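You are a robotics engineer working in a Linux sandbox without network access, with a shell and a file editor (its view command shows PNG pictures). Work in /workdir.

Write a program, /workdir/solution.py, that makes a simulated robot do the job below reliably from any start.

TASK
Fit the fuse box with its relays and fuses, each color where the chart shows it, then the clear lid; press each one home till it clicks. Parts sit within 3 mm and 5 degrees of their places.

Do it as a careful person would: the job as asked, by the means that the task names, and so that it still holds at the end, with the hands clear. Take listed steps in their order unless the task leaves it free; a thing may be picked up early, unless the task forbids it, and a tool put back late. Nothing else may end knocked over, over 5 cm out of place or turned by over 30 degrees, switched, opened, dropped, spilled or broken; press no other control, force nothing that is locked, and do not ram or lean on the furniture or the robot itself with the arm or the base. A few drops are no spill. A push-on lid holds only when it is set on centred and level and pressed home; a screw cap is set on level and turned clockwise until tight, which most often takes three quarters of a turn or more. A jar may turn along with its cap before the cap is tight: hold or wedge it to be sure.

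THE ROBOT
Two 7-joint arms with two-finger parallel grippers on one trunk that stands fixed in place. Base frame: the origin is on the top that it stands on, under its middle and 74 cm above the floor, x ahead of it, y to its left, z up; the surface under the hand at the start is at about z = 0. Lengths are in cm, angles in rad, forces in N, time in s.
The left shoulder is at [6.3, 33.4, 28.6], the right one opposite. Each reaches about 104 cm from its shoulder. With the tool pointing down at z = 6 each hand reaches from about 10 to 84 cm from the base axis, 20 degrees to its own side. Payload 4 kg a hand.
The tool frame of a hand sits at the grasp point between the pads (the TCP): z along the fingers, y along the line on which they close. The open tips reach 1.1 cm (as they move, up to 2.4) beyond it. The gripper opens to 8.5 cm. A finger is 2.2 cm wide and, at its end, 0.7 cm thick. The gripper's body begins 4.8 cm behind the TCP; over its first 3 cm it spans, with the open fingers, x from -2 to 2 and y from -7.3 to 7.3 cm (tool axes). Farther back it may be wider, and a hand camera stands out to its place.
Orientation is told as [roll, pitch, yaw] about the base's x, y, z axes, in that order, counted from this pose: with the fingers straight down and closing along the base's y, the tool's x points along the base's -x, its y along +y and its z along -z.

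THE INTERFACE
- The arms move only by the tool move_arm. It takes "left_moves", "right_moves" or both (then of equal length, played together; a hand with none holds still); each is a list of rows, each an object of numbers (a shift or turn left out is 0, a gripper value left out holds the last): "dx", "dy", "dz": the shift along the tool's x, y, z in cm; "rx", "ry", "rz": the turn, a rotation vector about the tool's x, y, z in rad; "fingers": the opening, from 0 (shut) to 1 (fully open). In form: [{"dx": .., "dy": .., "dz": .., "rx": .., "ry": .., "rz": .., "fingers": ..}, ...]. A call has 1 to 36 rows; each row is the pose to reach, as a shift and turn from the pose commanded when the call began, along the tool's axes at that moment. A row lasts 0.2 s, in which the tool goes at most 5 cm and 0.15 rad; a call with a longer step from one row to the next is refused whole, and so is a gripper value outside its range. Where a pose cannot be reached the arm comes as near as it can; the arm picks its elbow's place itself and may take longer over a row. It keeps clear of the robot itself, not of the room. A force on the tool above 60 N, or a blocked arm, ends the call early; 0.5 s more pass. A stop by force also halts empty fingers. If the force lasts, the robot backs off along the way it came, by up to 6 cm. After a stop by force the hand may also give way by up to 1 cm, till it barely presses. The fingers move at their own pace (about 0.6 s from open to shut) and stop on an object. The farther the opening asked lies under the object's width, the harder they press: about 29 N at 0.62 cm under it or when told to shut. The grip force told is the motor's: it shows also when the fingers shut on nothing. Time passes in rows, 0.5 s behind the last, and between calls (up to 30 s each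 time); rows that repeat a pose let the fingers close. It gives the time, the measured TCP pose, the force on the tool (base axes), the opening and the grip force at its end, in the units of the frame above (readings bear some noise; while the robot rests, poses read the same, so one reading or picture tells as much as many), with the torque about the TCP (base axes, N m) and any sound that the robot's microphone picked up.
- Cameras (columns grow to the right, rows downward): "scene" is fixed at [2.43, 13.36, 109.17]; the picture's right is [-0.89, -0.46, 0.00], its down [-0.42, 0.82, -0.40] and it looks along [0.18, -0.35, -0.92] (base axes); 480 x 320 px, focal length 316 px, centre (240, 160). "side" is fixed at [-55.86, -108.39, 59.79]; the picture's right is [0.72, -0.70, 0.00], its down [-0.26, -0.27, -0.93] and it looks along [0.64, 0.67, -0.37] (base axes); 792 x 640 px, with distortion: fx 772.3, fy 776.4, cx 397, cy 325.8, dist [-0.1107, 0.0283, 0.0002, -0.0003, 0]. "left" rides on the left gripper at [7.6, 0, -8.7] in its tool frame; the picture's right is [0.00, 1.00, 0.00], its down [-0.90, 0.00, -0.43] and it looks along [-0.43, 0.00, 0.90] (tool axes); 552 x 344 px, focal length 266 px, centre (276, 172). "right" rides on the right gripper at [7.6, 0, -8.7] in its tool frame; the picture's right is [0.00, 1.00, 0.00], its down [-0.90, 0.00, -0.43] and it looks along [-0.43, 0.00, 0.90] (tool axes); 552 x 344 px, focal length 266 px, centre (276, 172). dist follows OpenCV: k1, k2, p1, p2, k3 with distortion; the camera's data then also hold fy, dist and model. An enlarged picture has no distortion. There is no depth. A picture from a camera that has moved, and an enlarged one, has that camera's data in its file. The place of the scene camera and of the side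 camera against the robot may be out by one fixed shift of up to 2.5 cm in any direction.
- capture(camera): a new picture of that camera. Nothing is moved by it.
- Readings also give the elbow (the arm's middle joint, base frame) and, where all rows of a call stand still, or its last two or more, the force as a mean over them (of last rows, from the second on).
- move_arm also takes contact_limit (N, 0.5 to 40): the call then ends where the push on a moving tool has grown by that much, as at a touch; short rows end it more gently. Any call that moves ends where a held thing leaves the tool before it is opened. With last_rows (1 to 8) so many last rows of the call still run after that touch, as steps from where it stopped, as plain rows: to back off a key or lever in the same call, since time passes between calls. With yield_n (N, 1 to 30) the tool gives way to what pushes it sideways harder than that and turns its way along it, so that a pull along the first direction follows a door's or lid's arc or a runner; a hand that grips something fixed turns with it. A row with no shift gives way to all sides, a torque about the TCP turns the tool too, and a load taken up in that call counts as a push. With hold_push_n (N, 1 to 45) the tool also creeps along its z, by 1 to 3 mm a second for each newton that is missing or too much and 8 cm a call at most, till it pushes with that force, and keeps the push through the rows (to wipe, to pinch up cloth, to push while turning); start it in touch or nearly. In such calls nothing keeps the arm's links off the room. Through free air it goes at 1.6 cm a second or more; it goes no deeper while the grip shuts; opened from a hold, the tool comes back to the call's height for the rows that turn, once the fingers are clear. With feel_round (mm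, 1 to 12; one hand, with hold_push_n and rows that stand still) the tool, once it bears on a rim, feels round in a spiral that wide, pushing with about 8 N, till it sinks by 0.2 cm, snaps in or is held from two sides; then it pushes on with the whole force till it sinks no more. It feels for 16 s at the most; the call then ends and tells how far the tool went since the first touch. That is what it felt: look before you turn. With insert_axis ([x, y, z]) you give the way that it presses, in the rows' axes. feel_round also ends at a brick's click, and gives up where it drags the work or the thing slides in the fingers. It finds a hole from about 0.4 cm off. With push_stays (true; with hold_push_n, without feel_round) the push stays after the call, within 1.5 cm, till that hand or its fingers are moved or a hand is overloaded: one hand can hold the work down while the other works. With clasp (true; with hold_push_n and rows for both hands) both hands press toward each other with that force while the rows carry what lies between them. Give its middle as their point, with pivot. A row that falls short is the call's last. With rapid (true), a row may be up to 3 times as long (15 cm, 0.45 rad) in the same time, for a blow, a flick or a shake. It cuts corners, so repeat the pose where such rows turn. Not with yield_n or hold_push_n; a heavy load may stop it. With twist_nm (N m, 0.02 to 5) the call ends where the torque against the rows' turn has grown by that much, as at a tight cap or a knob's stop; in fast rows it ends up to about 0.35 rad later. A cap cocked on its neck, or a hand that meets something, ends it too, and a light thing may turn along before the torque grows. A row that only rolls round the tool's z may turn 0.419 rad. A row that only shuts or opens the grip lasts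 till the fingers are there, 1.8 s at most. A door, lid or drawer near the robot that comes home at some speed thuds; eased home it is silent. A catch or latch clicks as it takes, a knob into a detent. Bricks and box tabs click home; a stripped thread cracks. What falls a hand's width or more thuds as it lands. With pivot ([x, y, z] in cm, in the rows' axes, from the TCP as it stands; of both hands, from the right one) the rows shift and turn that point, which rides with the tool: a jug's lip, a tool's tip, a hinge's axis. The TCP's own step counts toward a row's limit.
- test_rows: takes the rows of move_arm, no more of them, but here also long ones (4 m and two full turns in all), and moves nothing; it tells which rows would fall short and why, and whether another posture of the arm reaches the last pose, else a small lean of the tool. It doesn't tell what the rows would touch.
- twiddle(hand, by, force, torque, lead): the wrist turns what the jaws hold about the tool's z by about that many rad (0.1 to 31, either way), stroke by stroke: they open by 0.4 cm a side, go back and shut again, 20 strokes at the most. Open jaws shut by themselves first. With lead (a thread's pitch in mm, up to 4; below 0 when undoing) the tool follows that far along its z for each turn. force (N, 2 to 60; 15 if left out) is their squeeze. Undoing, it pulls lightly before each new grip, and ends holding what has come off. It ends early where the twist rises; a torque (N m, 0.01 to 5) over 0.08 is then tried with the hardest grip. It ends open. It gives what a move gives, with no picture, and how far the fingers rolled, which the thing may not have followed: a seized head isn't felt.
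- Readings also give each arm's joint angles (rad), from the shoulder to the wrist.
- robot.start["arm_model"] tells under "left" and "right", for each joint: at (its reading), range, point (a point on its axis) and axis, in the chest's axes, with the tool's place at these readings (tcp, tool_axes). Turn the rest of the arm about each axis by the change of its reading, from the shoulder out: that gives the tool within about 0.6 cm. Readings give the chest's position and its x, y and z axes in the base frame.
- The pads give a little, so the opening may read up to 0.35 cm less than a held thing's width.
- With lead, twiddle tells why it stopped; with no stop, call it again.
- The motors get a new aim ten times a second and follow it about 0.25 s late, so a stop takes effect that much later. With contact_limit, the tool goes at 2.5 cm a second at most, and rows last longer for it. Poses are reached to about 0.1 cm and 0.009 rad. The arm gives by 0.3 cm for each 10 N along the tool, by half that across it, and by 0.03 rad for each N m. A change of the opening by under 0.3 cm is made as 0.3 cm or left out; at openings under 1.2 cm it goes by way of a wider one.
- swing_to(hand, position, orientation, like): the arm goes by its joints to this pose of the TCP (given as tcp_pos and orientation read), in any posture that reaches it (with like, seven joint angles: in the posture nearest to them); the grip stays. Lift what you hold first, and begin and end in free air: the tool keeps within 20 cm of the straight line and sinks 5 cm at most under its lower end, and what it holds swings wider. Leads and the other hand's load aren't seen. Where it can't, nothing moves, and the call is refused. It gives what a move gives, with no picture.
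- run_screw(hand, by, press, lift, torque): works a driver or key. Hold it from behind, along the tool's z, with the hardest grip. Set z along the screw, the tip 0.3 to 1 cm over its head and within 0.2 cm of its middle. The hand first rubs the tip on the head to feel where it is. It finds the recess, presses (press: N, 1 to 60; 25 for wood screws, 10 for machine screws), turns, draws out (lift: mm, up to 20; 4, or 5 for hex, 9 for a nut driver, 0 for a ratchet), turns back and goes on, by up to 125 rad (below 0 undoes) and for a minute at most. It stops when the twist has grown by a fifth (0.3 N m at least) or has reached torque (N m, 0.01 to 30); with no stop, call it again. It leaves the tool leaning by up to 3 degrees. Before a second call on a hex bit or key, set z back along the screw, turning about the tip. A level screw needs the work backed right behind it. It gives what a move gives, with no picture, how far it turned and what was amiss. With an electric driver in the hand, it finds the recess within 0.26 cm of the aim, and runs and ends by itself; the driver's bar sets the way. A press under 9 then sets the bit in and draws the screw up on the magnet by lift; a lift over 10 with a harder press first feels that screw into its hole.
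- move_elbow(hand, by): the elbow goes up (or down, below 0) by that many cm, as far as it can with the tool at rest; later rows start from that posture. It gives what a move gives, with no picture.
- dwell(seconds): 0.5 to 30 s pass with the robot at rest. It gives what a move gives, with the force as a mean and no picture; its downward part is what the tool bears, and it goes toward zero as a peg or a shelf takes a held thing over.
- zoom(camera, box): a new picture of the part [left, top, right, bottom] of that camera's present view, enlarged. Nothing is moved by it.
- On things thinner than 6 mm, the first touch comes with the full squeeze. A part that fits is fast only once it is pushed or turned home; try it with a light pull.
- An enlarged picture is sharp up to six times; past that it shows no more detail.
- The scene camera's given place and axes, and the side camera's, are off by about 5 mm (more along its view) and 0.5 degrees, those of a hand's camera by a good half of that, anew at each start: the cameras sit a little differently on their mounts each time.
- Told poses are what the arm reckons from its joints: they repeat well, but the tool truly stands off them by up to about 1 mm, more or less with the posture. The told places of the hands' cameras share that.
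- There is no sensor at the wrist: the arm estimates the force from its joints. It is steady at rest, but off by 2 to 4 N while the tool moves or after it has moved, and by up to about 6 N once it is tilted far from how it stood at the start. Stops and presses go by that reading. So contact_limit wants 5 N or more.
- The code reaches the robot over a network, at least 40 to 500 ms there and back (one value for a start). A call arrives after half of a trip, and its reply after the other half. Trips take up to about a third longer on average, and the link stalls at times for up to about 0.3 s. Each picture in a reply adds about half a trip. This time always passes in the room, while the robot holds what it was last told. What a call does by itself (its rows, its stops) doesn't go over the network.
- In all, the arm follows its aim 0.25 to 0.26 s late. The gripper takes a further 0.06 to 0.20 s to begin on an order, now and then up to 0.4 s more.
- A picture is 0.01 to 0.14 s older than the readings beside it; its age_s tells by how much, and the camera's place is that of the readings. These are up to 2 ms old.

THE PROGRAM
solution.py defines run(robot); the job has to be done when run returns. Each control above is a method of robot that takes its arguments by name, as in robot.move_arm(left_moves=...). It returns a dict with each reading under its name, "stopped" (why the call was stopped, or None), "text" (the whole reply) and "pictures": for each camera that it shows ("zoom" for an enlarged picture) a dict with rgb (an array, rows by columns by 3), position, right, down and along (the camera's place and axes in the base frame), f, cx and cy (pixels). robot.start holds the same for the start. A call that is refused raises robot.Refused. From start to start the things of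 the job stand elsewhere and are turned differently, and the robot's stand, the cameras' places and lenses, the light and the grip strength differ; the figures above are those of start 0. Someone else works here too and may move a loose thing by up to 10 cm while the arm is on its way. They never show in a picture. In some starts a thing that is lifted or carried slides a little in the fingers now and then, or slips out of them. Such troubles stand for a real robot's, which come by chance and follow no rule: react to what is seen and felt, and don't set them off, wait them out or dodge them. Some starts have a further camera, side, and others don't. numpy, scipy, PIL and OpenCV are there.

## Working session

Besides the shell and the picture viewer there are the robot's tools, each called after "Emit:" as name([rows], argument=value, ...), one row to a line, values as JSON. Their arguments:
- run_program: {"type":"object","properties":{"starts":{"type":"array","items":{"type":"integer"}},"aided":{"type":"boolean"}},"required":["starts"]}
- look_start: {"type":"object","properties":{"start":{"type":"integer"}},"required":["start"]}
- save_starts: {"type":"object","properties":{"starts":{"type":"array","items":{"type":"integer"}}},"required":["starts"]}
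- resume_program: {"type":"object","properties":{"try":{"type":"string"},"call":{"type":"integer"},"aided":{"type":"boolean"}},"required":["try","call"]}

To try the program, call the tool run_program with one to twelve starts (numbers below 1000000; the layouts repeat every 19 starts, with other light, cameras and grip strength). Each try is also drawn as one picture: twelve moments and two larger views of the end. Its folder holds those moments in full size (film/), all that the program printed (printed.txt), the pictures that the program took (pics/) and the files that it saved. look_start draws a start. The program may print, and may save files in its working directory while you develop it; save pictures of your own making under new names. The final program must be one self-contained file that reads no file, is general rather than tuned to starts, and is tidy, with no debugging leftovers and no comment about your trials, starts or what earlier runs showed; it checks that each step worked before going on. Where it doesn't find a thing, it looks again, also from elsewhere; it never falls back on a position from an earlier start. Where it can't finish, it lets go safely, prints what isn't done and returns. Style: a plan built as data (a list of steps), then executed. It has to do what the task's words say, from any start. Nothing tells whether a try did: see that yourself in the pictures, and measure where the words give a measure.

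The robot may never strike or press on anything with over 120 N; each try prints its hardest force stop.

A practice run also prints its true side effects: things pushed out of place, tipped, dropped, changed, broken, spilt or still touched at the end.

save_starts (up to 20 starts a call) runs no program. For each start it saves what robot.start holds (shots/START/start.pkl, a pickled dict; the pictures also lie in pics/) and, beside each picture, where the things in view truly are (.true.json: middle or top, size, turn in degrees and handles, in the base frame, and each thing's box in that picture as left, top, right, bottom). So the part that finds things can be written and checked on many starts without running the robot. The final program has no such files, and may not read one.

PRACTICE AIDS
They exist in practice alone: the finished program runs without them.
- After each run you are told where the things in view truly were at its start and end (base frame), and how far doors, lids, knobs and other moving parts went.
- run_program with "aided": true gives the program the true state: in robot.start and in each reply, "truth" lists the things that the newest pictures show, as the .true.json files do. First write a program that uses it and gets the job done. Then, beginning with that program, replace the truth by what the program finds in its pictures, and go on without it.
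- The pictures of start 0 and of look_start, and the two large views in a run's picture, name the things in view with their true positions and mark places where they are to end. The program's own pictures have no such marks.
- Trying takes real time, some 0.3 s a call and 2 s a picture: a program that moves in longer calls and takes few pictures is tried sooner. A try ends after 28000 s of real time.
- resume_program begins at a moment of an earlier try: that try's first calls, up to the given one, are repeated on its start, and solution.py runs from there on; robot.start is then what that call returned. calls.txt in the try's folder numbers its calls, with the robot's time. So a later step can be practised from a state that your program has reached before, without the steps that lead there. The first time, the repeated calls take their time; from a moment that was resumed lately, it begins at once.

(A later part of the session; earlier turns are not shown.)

```bash
cd /workdir && ./mk && python3 lint.py; wc -l solution.py; ls; ls runs | tail -20
```

```text
unused run
unused __str__
2271 solution.py
both.sh
both.txt
dev
e1.py
e2.py
e3.py
e4.py
e5.py
e6.py
e7.py
ed.py
gw.pkl
gw2.pkl
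ins.py
ld.py
lint.py
m.py
mk
mont.py
o1.txt
o2.txt
o3.txt
ov.py
ov.txt
pics
pk.py
pr.pkl
pr2.pkl
rep.sh
rp.pkl
runs
shots
solution.py
solution_final2.py
src
src_bak1
src_bak2
src_bak3
src_bak4
src_final1
src_final2
src_ok1
start0
t1.py
t10.py
t11.py
t12.py
t13.py
t14.py
t15.py
t16.py
t17.py
t18.py
t19.py
t2.py
t20.py
t21.py
t22.py
t23.py
t24.py
t25.py
t26.py
t27.py
t28.py
t29.py
t3.py
t30.py
t31.py
t32.py
t33.py
t34.py
t35.py
t36.py
t37.py
t4.py
t40.py
t41.py
t42.py
t43.py
t44.py
t45.py
t46.py
t47.py
t48.py
t49.py
t5.py
t50.py
t51.py
t52.py
t53.py
t54.py
t55.py
t56.py
t57.py
t58.py
t59.py
t6.py
t60.py
t61.py
t62.py
t63.py
t64.py
t65.py
t66.py
t67.py
t68.py
t69.py
t7.py
t8.py
t9.py
u.py
029_start129
030_start77
031_start200
031_start201
031_start202
031_start203
031_start204
031_start205
031_start206
031_start211
032_start206
032_start207
032_start208
032_start209
032_start210
032_start212
032_start213
032_start214
032_start215
032_start216
```

```bash
cd /workdir; ls runs/032_start206 runs/032_start206/film; grep -E 'PRINT|EXC' runs/032_start206/printed.txt | head -40; tail -5 runs/032_start206/printed.txt
```

```text
runs/032_start206:
calls.txt
face0933.pkl
face0946.pkl
film
film.png
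free0249_00249.pkl
free0249_10249.pkl
free0249_20249.pkl
free0655_00655.pkl
free0655_10655.pkl
free0655_20655.pkl
free0698_00698.pkl
free0698_10698.pkl
free0698_20698.pkl
lid0942_00942.pkl
lid0942_10942.pkl
lid0942_20942.pkl
log.txt
meas0240.pkl
meas0566.pkl
meas0641.pkl
meas0644.pkl
meas0664.pkl
meas0687.pkl
meas0726.pkl
meas0933.pkl
meas0946.pkl
note0090.pkl
note0221.pkl
note0222.pkl
note0239.pkl
note0338.pkl
note0350.pkl
note0581.pkl
note0583.pkl
note0599.pkl
note0778.pkl
note0836.pkl
note0891.pkl
note0914.pkl
pics
printed.txt
solution.py
state0000.pkl
state0005.pkl
state0006.pkl
state0021.pkl
state0037.pkl
state0043.pkl
state0070.pkl
state0111.pkl
state0149.pkl
state0200.pkl
state0295.pkl
state0344.pkl
state0393.pkl
state0429.pkl
state0478.pkl
state0517.pkl
state0554.pkl
state0632.pkl
state0756.pkl
state0814.pkl
state0886.pkl
state0889.pkl
state1101.pkl

runs/032_start206/film:
00_0s.png
01_99s.png
02_152s.png
03_306s.png
04_477s.png
05_776s.png
06_967s.png
07_1328s.png
08_1507s.png
09_1942s.png
10_2083s.png
11_2396s.png
All parts and the lid have clicked home.
```

```bash
cd /workdir && sed -n 1,420p solution.py
```

```text
"""Fit a fuse box with its relays and fuses as its chart shows, then close it with its lid.

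The parts lie on their sides.  Each is taken with a slanted hand, stood upright on the
bench, taken again from above, set into its socket and pressed home.  Lengths are in cm,
angles in rad, forces in N; a pose is a 4 x 4 matrix in the base frame.
"""
import heapq
import itertools
from collections import Counter, namedtuple
from contextlib import suppress
from dataclasses import dataclass, field
from functools import partial

import cv2
import numpy as np
from scipy.optimize import least_squares
from scipy.spatial.transform import Rotation

HANDS = ("left", "right")
UP = np.array([0.0, 0.0, 1.0])

# A part's frame lies in the middle of its body, x along its wide side, z toward its printed top.
# half: half sizes of the body; pins: their length below it; seat: height of the middle when home;
# grip: how far below its top the finger tips go; push: the force that takes it home.
# The lid's body is its handle, with the tray as pins.
Kind = namedtuple("Kind", "name half pins seat grip push")
DECK = 4.0
FUSE = Kind("fuse", (0.85, 0.7, 1.45), 0.0, DECK + 0.25, 1.25, 20)
RELAY = Kind("relay", (1.5, 1.2, 1.275), 1.05, DECK + 1.3, 1.8, 22)
LID = Kind("lid", (3.25, 0.68, 0.85), 4.1, DECK + 4.25, 1.35, 34)
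LID_HALF = (10.8, 7.8)
KIND_OF = {"red": FUSE, "pink": FUSE, "yellow": FUSE, "green": FUSE, "blue": FUSE,
           "orange": RELAY, "gray": RELAY, "white": RELAY, "black": LID}

# The box's frame lies on the bench under its middle, x along the rows, y toward the relays.
Socket = namedtuple("Socket", "kind x y")
SOCKETS = ([Socket(RELAY, 4.8 * i - 7.2, 4.7) for i in range(4)]
           + [Socket(FUSE, 3.6 * i - 7.2, y) for y in (0.0, -4.4) for i in range(5)])
LID_SOCKET = Socket(LID, 0.0, 0.0)
BOX_HALF = (10.6, 7.6)
OUTLINE = (3.24, 2.68)
LABEL_DROP = {RELAY: 2.0, FUSE: 1.45}
LABEL_HEIGHT = 0.63

# The chart's face, and the drawing of the box on it.
CHART_HALF = (21.0, 15.0)
CHART_ROWS = {4.7: 7.95, 0.0: 0.7, -4.4: -6.3}
CHART_SCALE = 1.8


class Trouble(Exception):
    """A step did not go as meant; the job looks again and goes on from what it then sees."""


# ---------------------------------------------------------------------------- poses

def pose(rotation=np.eye(3), position=(0.0, 0.0, 0.0)):
    result = np.eye(4)
    result[:3, :3], result[:3, 3] = rotation, position
    return result


def shift(x=0.0, y=0.0, z=0.0):
    return pose(position=(x, y, z))


def turn(axis, angle):
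    i, j = {"x": (1, 2), "y": (2, 0), "z": (0, 1)}[axis]
    result = np.eye(4)
    result[i, i] = result[j, j] = np.cos(angle)
    result[j, i], result[i, j] = np.sin(angle), -np.sin(angle)
    return result


def planar(x, y, yaw, z=0.0):
    return shift(x, y, z) @ turn("z", yaw)


def nudge(six):
    """The pose of a shift and a rotation vector."""
    return pose(Rotation.from_rotvec(six[3:]).as_matrix(), six[:3])


def difference(start, end):
    """The shift and rotation vector that lead from one pose to another, in the first one's axes."""
    step = np.linalg.inv(start) @ end
    return np.concatenate([step[:3, 3], Rotation.from_matrix(step[:3, :3]).as_rotvec()])


def carry(frame, points):
    return np.asarray(points, float) @ frame[:3, :3].T + frame[:3, 3]


def corners(half):
    return np.array(list(itertools.product((-1, 1), repeat=3))) * half


def heading(frame):
    return np.arctan2(frame[1, 0], frame[0, 0])


def apart(first, second):
    """The distance over the bench between two poses."""
    return np.linalg.norm(first[:2, 3] - second[:2, 3])


def wrap(angle):
    return (angle + np.pi) % (2 * np.pi) - np.pi


def unit(vectors):
    return vectors / np.linalg.norm(vectors, axis=-1, keepdims=True)


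DOWN = turn("y", np.pi)
CHART_FACE = shift(0, -9.75, 0.6) @ turn("x", np.pi / 3) @ shift(y=CHART_HALF[1])


# ---------------------------------------------------------------------------- arms and free space

PAD_HALF = 1.1
COLUMN = 6.2
CAMERA = shift(7.65, 0, -8.67) @ turn("y", -0.4436) @ turn("z", np.pi / 2)


def finger_reach(opening):
    """How far the finger tips stand out beyond the TCP."""
    return np.interp(opening, (1.7, 3.0, 4.3, 6.5, 8.5), (2.38, 2.33, 2.17, 1.76, 1.07))


def hand_balls(opening):
    """Balls (x, y, z, radius) that cover wrist, cameras and gripper, in the tool frame."""
    tip, side = finger_reach(opening), opening / 2
    balls = [(0, 0, -26, 5.4), (0, 0, -21, 5.0), (0, 0, -16, 4.9), (0, 0, -11.5, 4.7),
             (0, 0, -7.5, 3.2), (8.4, 0, -10, 2.6), (5.5, 0, -11, 1.6), (-4.7, 0, -9.8, 2.8),
             (6, 0, -15.7, 2.8)]
    for sign in (-1, 1):
        balls += [(5.7, 3 * sign, -15.7, 2.8), (0, 4.2 * sign, -7, 2.6),
                  (0, (side / 2 + 3.4) * sign, tip / 2 - 5.4, 2.3),
                  (0, (side + 1.2) * sign, tip - 4.6, 1.6)]
        balls += [(x, (side + 0.37) * sign, tip - back, 0.42)
                  for x in (-0.7, 0.7) for back in (0.42, 1.4, 2.5)]
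        balls += [(x, (side + 0.6) * sign, tip - 0.2, 0.2) for x in (-0.98, 0.98)]
    return np.array(balls, float)


def finger_hulls(opening):
    """Corner points of the pads and the links behind them, as the hand camera has them in view."""
    tip, side = finger_reach(opening), opening / 2
    pad = corners((1.2, 0.45, 2.0)) + (0, side + 0.4, tip - 1.9)
    link = np.vstack([corners((1.6, 1.3, 1.0)) + (0, side + 1.25, tip - 4.4),
                      corners((2.1, 2.0, 1.0)) + (0, side / 2 + 3.4, -5.5)])
    return [points * (1, sign, 1) for points in (pad, link) for sign in (-1, 1)]


def spin(axis, angles):
    """Rotation matrices about one axis."""
    skew = np.cross(np.eye(3), axis)
    angles = angles[:, None, None]
    return np.eye(3) + np.sin(angles) * skew + (1 - np.cos(angles)) * (skew @ skew)


class Arm:
    """The kinematics of one arm; every method works on a batch of postures or poses."""

    MARGIN = 0.1

    def __init__(self, model, chest):
        self.home = np.array(model["at"])
        self.low, self.high = np.array(model["range"]).T
        self.points = carry(chest, model["point"])
        self.axes = unit(np.array(model["axis"]) @ chest[:3, :3].T)
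        axes = Rotation.from_matrix(np.array(model["tool_axes"]).T).as_matrix()
        self.tool = chest @ pose(axes, model["tcp"])
        tool, points, axes = (part[0] for part in self.forward(np.zeros(7)))
        self.signs = np.sign(axes.sum(1))
        self.straight = tool[:3, :3]
        self.shoulder = np.append(points[0, :2], points[1, 2])
        self.lengths = np.diff([points[1, 2], points[3, 2], points[5, 2], tool[2, 3]])

    def forward(self, joints):
        """Tool poses, and the points and axes of the joints."""
        moved = np.atleast_2d(joints) - self.home
        frame = np.tile(np.eye(4), (len(moved), 1, 1))
        points, axes = np.empty((2, len(moved), 7, 3))
        for j in range(7):
            rotation = frame[:, :3, :3]
            points[:, j] = rotation @ self.points[j] + frame[:, :3, 3]
            axes[:, j] = rotation @ self.axes[j]
            frame[:, :3, :3] = rotation @ spin(self.axes[j], moved[:, j])
            frame[:, :3, 3] = points[:, j] - frame[:, :3, :3] @ self.points[j]
        return frame @ self.tool, points, axes

    def follow(self, targets, joints, rounds=5):
        """The postures nearest the given ones that reach the targets, and whether they do."""
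        joints = np.array(np.atleast_2d(joints))
        for _ in range(rounds):
            tool, points, axes = self.forward(joints)
            slip = targets[..., :3, :3] @ tool[:, :3, :3].transpose(0, 2, 1)
            miss = np.hstack([(targets[..., :3, 3] - tool[:, :3, 3]) / 30,
                              Rotation.from_matrix(slip).as_rotvec()])
            lever = np.cross(axes, tool[:, None, :3, 3] - points) / 30
            slope = np.concatenate([lever, axes], 2)
            damped = slope.transpose(0, 2, 1) @ slope + 2e-4 * np.eye(6)
            step = (slope @ np.linalg.solve(damped, miss[..., None]))[..., 0]
            joints += step / np.maximum(1, np.abs(step).max(1, keepdims=True) / 0.4)
        inside = ((joints > self.low + self.MARGIN) & (joints < self.high - self.MARGIN)).all(1)
        return joints, inside & (joints[:, 3] > 0.25) & (np.linalg.norm(miss, axis=1) < 2e-3)

    def postures(self, targets, swivels=(0.0, -0.45, 0.45, -0.9, 0.9)):
        """Postures that reach the targets: the target's index, the joints, and how strained."""
        upper, fore, hand = self.lengths
        span = targets[:, :3, 3] - hand * targets[:, :3, 2] - self.shoulder
        length = np.linalg.norm(span, axis=1)
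        near = np.flatnonzero((length < upper + fore - 0.5) & (length > 25))
        index, swivel = np.repeat(near, len(swivels)), np.tile(swivels, len(near))
        if not len(index):
            return index, np.empty((0, 7)), swivel
        span, length = span[index], length[index, None]
        side = unit(np.cross(UP, span))
        lifted = (np.cos(swivel)[:, None] * np.cross(unit(span), side)
                  + np.sin(swivel)[:, None] * side)
        along = (upper ** 2 + length ** 2 - fore ** 2) / (2 * length)
        elbow = along * unit(span) + np.sqrt(upper ** 2 - along ** 2) * lifted
        ahead = np.where((elbow[:, :2] * span[:, :2]).sum(1) < 0, -1, 1)
        angles, rotation = [], np.eye(3)
        for link, sign in ((elbow, ahead), (span - elbow, 1), (targets[index, :3, 2], 1)):
            x, y, z = (unit(link)[:, None] @ rotation)[:, 0].T
            angles += [np.arctan2(sign * y, sign * x), sign * np.arccos(np.clip(z, -1, 1))]
            rotation = rotation @ spin(UP, angles[-2]) @ spin((0, 1, 0), angles[-1])
        rest = rotation.transpose(0, 2, 1) @ targets[index, :3, :3] @ self.straight.T
        angles.append(np.arctan2(rest[:, 1, 0], rest[:, 0, 0]))
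        joints = np.stack(angles, 1) * self.signs
        likely = ((joints > self.low) & (joints < self.high)).all(1)
        index, swivel, joints = index[likely], swivel[likely], joints[likely]
        if not len(index):
            return index, joints, swivel
        joints, reached = self.follow(targets[index], joints)
        room = np.minimum(joints - self.low, self.high - joints)
        x, y, _ = self.forward(joints)[1][:, 3].T
        by_mast = np.maximum(0, 16 - x) * np.clip((26 - y * np.sign(self.shoulder[1])) / 10, 0, 1)
        strain = 2 * swivel ** 2 + 4 * np.maximum(0, 0.45 - room).sum(1) + 0.3 * by_mast
        return index[reached], joints[reached], strain[reached]

    def rods(self, joints):
        """Column, upper arm, forearm, hand and camera as (start, end, radius)."""
        tool, points, _ = (part[0] for part in self.forward(joints))
        return [(self.shoulder * (1, 1, 0), self.shoulder, COLUMN), (points[1], points[3], 6.5),
                (points[3], points[5], 6.0), (points[5], carry(tool, (0, 0, -4)), 7.0),
                (carry(tool, (5, 0, -16)), carry(tool, (7, 0, -10)), 5.0)]

    def balls(self, joints, tool_balls):
        """Centres and radii of balls that cover the links (the first nine) and the hand."""
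        tool, points, _ = self.forward(joints)
        share = np.array([0.3, 0.55, 0.8, 1.0, 0.2, 0.4, 0.6, 0.8, 1.0])[:, None]
        start, end = points[:, [1] * 4 + [3] * 5], points[:, [3] * 4 + [5] * 5]
        hand = tool_balls[:, :3] @ tool[:, :3, :3].transpose(0, 2, 1) + tool[:, None, :3, 3]
        radii = np.append([7, 7, 7.5, 8.5, 7, 6.5, 6.5, 6.5, 7], tool_balls[:, 3])
        return np.concatenate([start + share * (end - start), hand], 1), radii


def block_distance(points, block):
    frame, half = block
    beyond = np.abs((points - frame[:3, 3]) @ frame[:3, :3]) - half
    return np.linalg.norm(np.maximum(beyond, 0), axis=-1) + np.minimum(beyond.max(-1), 0)


def rod_distance(points, start, end, radius):
    line = end - start
    share = np.clip(((points - start) * line).sum(-1) / (line * line).sum(-1), 0, 1)
    return np.linalg.norm(points - start - share[..., None] * line, axis=-1) - radius


# What stands fixed on the robot's own footing: the camera mast and the arms' sockets.
MAST_RODS = [(np.array([0, 0, -1.0]), np.array([0, 0, 2.0]), 5.2),
             (np.array([0, 0, 2.0]), np.array([0, 0, 7.0]), 4.0),
             (np.array([0, 0, 11.0]), np.array([-22, 0, 91.0]), 2.6)]
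MAST_BLOCKS = [(shift(-2.2, 0, 10), (9.6, 2.8, 1.4)), (shift(-8.4, 0, 10.5), (3.4, 3.4, 2.0))]


class Space:
    """The free space of one arm with its opening and load, while all else stands still."""

    def __init__(self, arm, rods, blocks, low_blocks, tool_balls):
        self.arm, self.rods, self.blocks, self.low_blocks = arm, rods, blocks, low_blocks
        self.tool_balls = tool_balls

    def gaps(self, centres, radii, links=0):
        """How far balls are from all else; the first few are the links, which pass over low blocks."""
        gap = centres[..., 2] - radii + np.where(radii < 1, 0.4, -0.2)
        for rod in self.rods:
            gap = np.minimum(gap, rod_distance(centres, *rod) - radii)
        for first, blocks in ((0, self.blocks), (links, self.low_blocks)):
            for frame, half in blocks:
                extent = np.abs(frame[:3, :3]) @ half + 4
                near = (np.abs(centres - frame[:3, 3]) < extent + radii[:, None]).all(-1)
                near[:, :first] = False
                distance = block_distance(centres[near], (frame, half)) - radii[near.nonzero()[1]]
                gap[near] = np.minimum(gap[near], distance)
        return gap

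    def room_for_hand(self, tools):
        centres = self.tool_balls[:, :3] @ tools[:, :3, :3].transpose(0, 2, 1) + tools[:, None, :3, 3]
        return self.gaps(centres, self.tool_balls[:, 3]).min(1)

    def clearance(self, joints):
        """The least distance between the arm and anything else, up to 4 cm, for each posture."""
        centres, radii = self.arm.balls(joints, self.tool_balls)
        gap = self.gaps(centres, radii, 8)
        shoulder = self.arm.shoulder
        column = rod_distance(centres[:, 8:], shoulder * (1, 1, 0), shoulder, COLUMN)
        upper = rod_distance(centres[:, 8:], shoulder, centres[:, 3:4], 5.6)
        gap[:, 8:] = np.minimum(gap[:, 8:], np.minimum(column, upper) - radii[8:])
        return np.minimum(gap.min(1), 4)

    def stroke(self, joints, path):
        """Follow straight lines through the poses of path (batch, stop): joints, least clearance."""
        worst = self.clearance(joints)
        for target in path.transpose(1, 0, 2, 3):
            joints, reached = self.arm.follow(target, joints, 4)
            worst = np.minimum(worst, np.where(reached, self.clearance(joints), -np.inf))
        return joints, worst

    def route(self, start, goal, familiar, rng):
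        """Postures between which the joints can move straight from start to goal, or None.

        It tries the way above the ends first, then familiar postures, then random ones.
        """
        ends = np.array([start, goal])
        slack = np.maximum(0, 2.0 - self.clearance(ends)) + 0.05

        def free(i, j):
            count = int(np.abs(nodes[i] - nodes[j]) @ (40, 40, 30, 30, 18, 18, 7)) + 3
            line = np.linspace(nodes[i], nodes[j], count)
            away = np.abs(line[:, None] - ends).max(2)
            needed = 2.0 - (slack * np.clip(1.5 - 3 * away, 0, 1)).max(1)
            return (self.clearance(line) >= needed).all()

        nodes, tools = ends, self.arm.forward(ends)[0]
        for rise in (5, 12, 22, 32):
            raised, reached = self.arm.follow(shift(z=rise) @ tools, ends, 8)
            nodes = np.vstack([nodes, raised[reached]])
        known = {}
        for count in (0, 20, 70):
            mix = rng.random((count, 1))
            extra = start + mix * (goal - start) + rng.normal(0, 0.4, (count, 7))
            extra[:, 1] -= 0.25
            extra = np.clip(extra, self.arm.low + 0.15, self.arm.high - 0.15)
            if count:
                nodes, familiar = np.vstack([nodes, familiar, extra[self.clearance(extra) > 2.5]]), np.empty((0, 7))
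            queue, done = [(0.0, 0.0, [0])], set()
            while queue:
                _, cost, way = heapq.heappop(queue)
                last, edge = way[-1], tuple(way[-2:])
                if last in done:
                    continue
                if len(way) > 1:
                    if edge not in known:
                        known[edge] = free(*edge)
                    if not known[edge]:
                        continue
                if last == 1:
                    return nodes[way[1:]]
                done.add(last)
                for n in set(range(len(nodes))) - done:
                    further = cost + 0.3 + np.linalg.norm(nodes[n] - nodes[last])
                    guess = further + np.linalg.norm(nodes[n] - goal)
                    heapq.heappush(queue, (guess, further, way + [n]))
        return None


# ---------------------------------------------------------------------------- pictures

# Tints are (log red/green, log blue/green) against the bench, which is each picture's gray card.
WOOD = np.array([0.11, -0.22])
VIVID = 0.42
HUES = {"red": -4, "pink": 23, "blue": 146, "green": -145, "yellow": -83, "orange": -54}


class Picture:
    """One picture, with its camera's corrected pose and its colours against the bench."""

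    def __init__(self, shot, fix, bench=None):
        self.rgb = np.ascontiguousarray(shot["rgb"], np.uint8)
        axes = np.array([shot["right"], shot["down"], shot["along"]]).T
        self.told = pose(Rotation.from_matrix(axes).as_matrix(), shot["position"])
        self.frame = self.told @ fix
        self.focal, self.centre = shot["f"], np.array([shot["cx"], shot["cy"]]) - 0.5
        self.shape = self.rgb.shape[:2]
        self.hidden = np.zeros(self.shape, bool)
        logs = np.log(cv2.GaussianBlur(self.rgb.astype(np.float32), (0, 0), 0.8) + 1)
        tint = np.dstack([logs[..., 0] - logs[..., 1], logs[..., 2] - logs[..., 1]])
        self.bench = bench or (WOOD, np.log(130))
        before_robot = self.cover(spread(35, 30, 5) + (40, 0, 0))
        usable = (logs[..., 1] > 4.1) & (before_robot | (before_robot.mean() < 0.12))
        for width in (0.16, 0.09, 0.06):
            woody = usable & (np.linalg.norm(tint - self.bench[0], axis=2) < width)
            if woody.mean() > 0.03:
                self.bench = np.median(tint[woody], 0), np.median(logs[..., 1][woody])
        self.tint, self.light = tint - self.bench[0], logs[..., 1] - self.bench[1]
        self.clipped = logs[..., 0] > np.log(248)
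        self.tint[self.clipped, 0] = np.maximum(self.tint[self.clipped, 0], 0)
        self.off_wood = np.linalg.norm(self.tint, axis=2)
        self.vivid = np.linalg.norm(self.tint + WOOD, axis=2)
        self.hue = np.degrees(np.arctan2(self.tint[..., 1] + WOOD[1], self.tint[..., 0] + WOOD[0]))
        self.wood = (self.off_wood < 0.11) & (self.light > -1.0)
        self.plain = (self.tint @ unit(-WOOD) > 0.11 - 0.02 * self.clipped) & (self.vivid < 0.25)
        self.black, self.deck = self.light < -0.6, np.zeros(self.shape, bool)

    def mark_deck(self, box):
        """Note the pixels of the box's deck, which count as black however it shines."""
        self.deck = self.cover(carry(box, corners((*BOX_HALF, 0)) + (0, 0, DECK + 0.7)))
        seen = self.light[self.deck & self.plain & ~self.hidden]
        if len(seen):
            self.black |= self.deck & (self.light < min(np.percentile(seen, 25) + 0.3, -0.1))

    def hued(self, low, high, least=VIVID):
        """The vivid pixels with a hue between two angles (degrees)."""
        return (self.vivid > least) & ((self.hue - low) % 360 < high - low)
```

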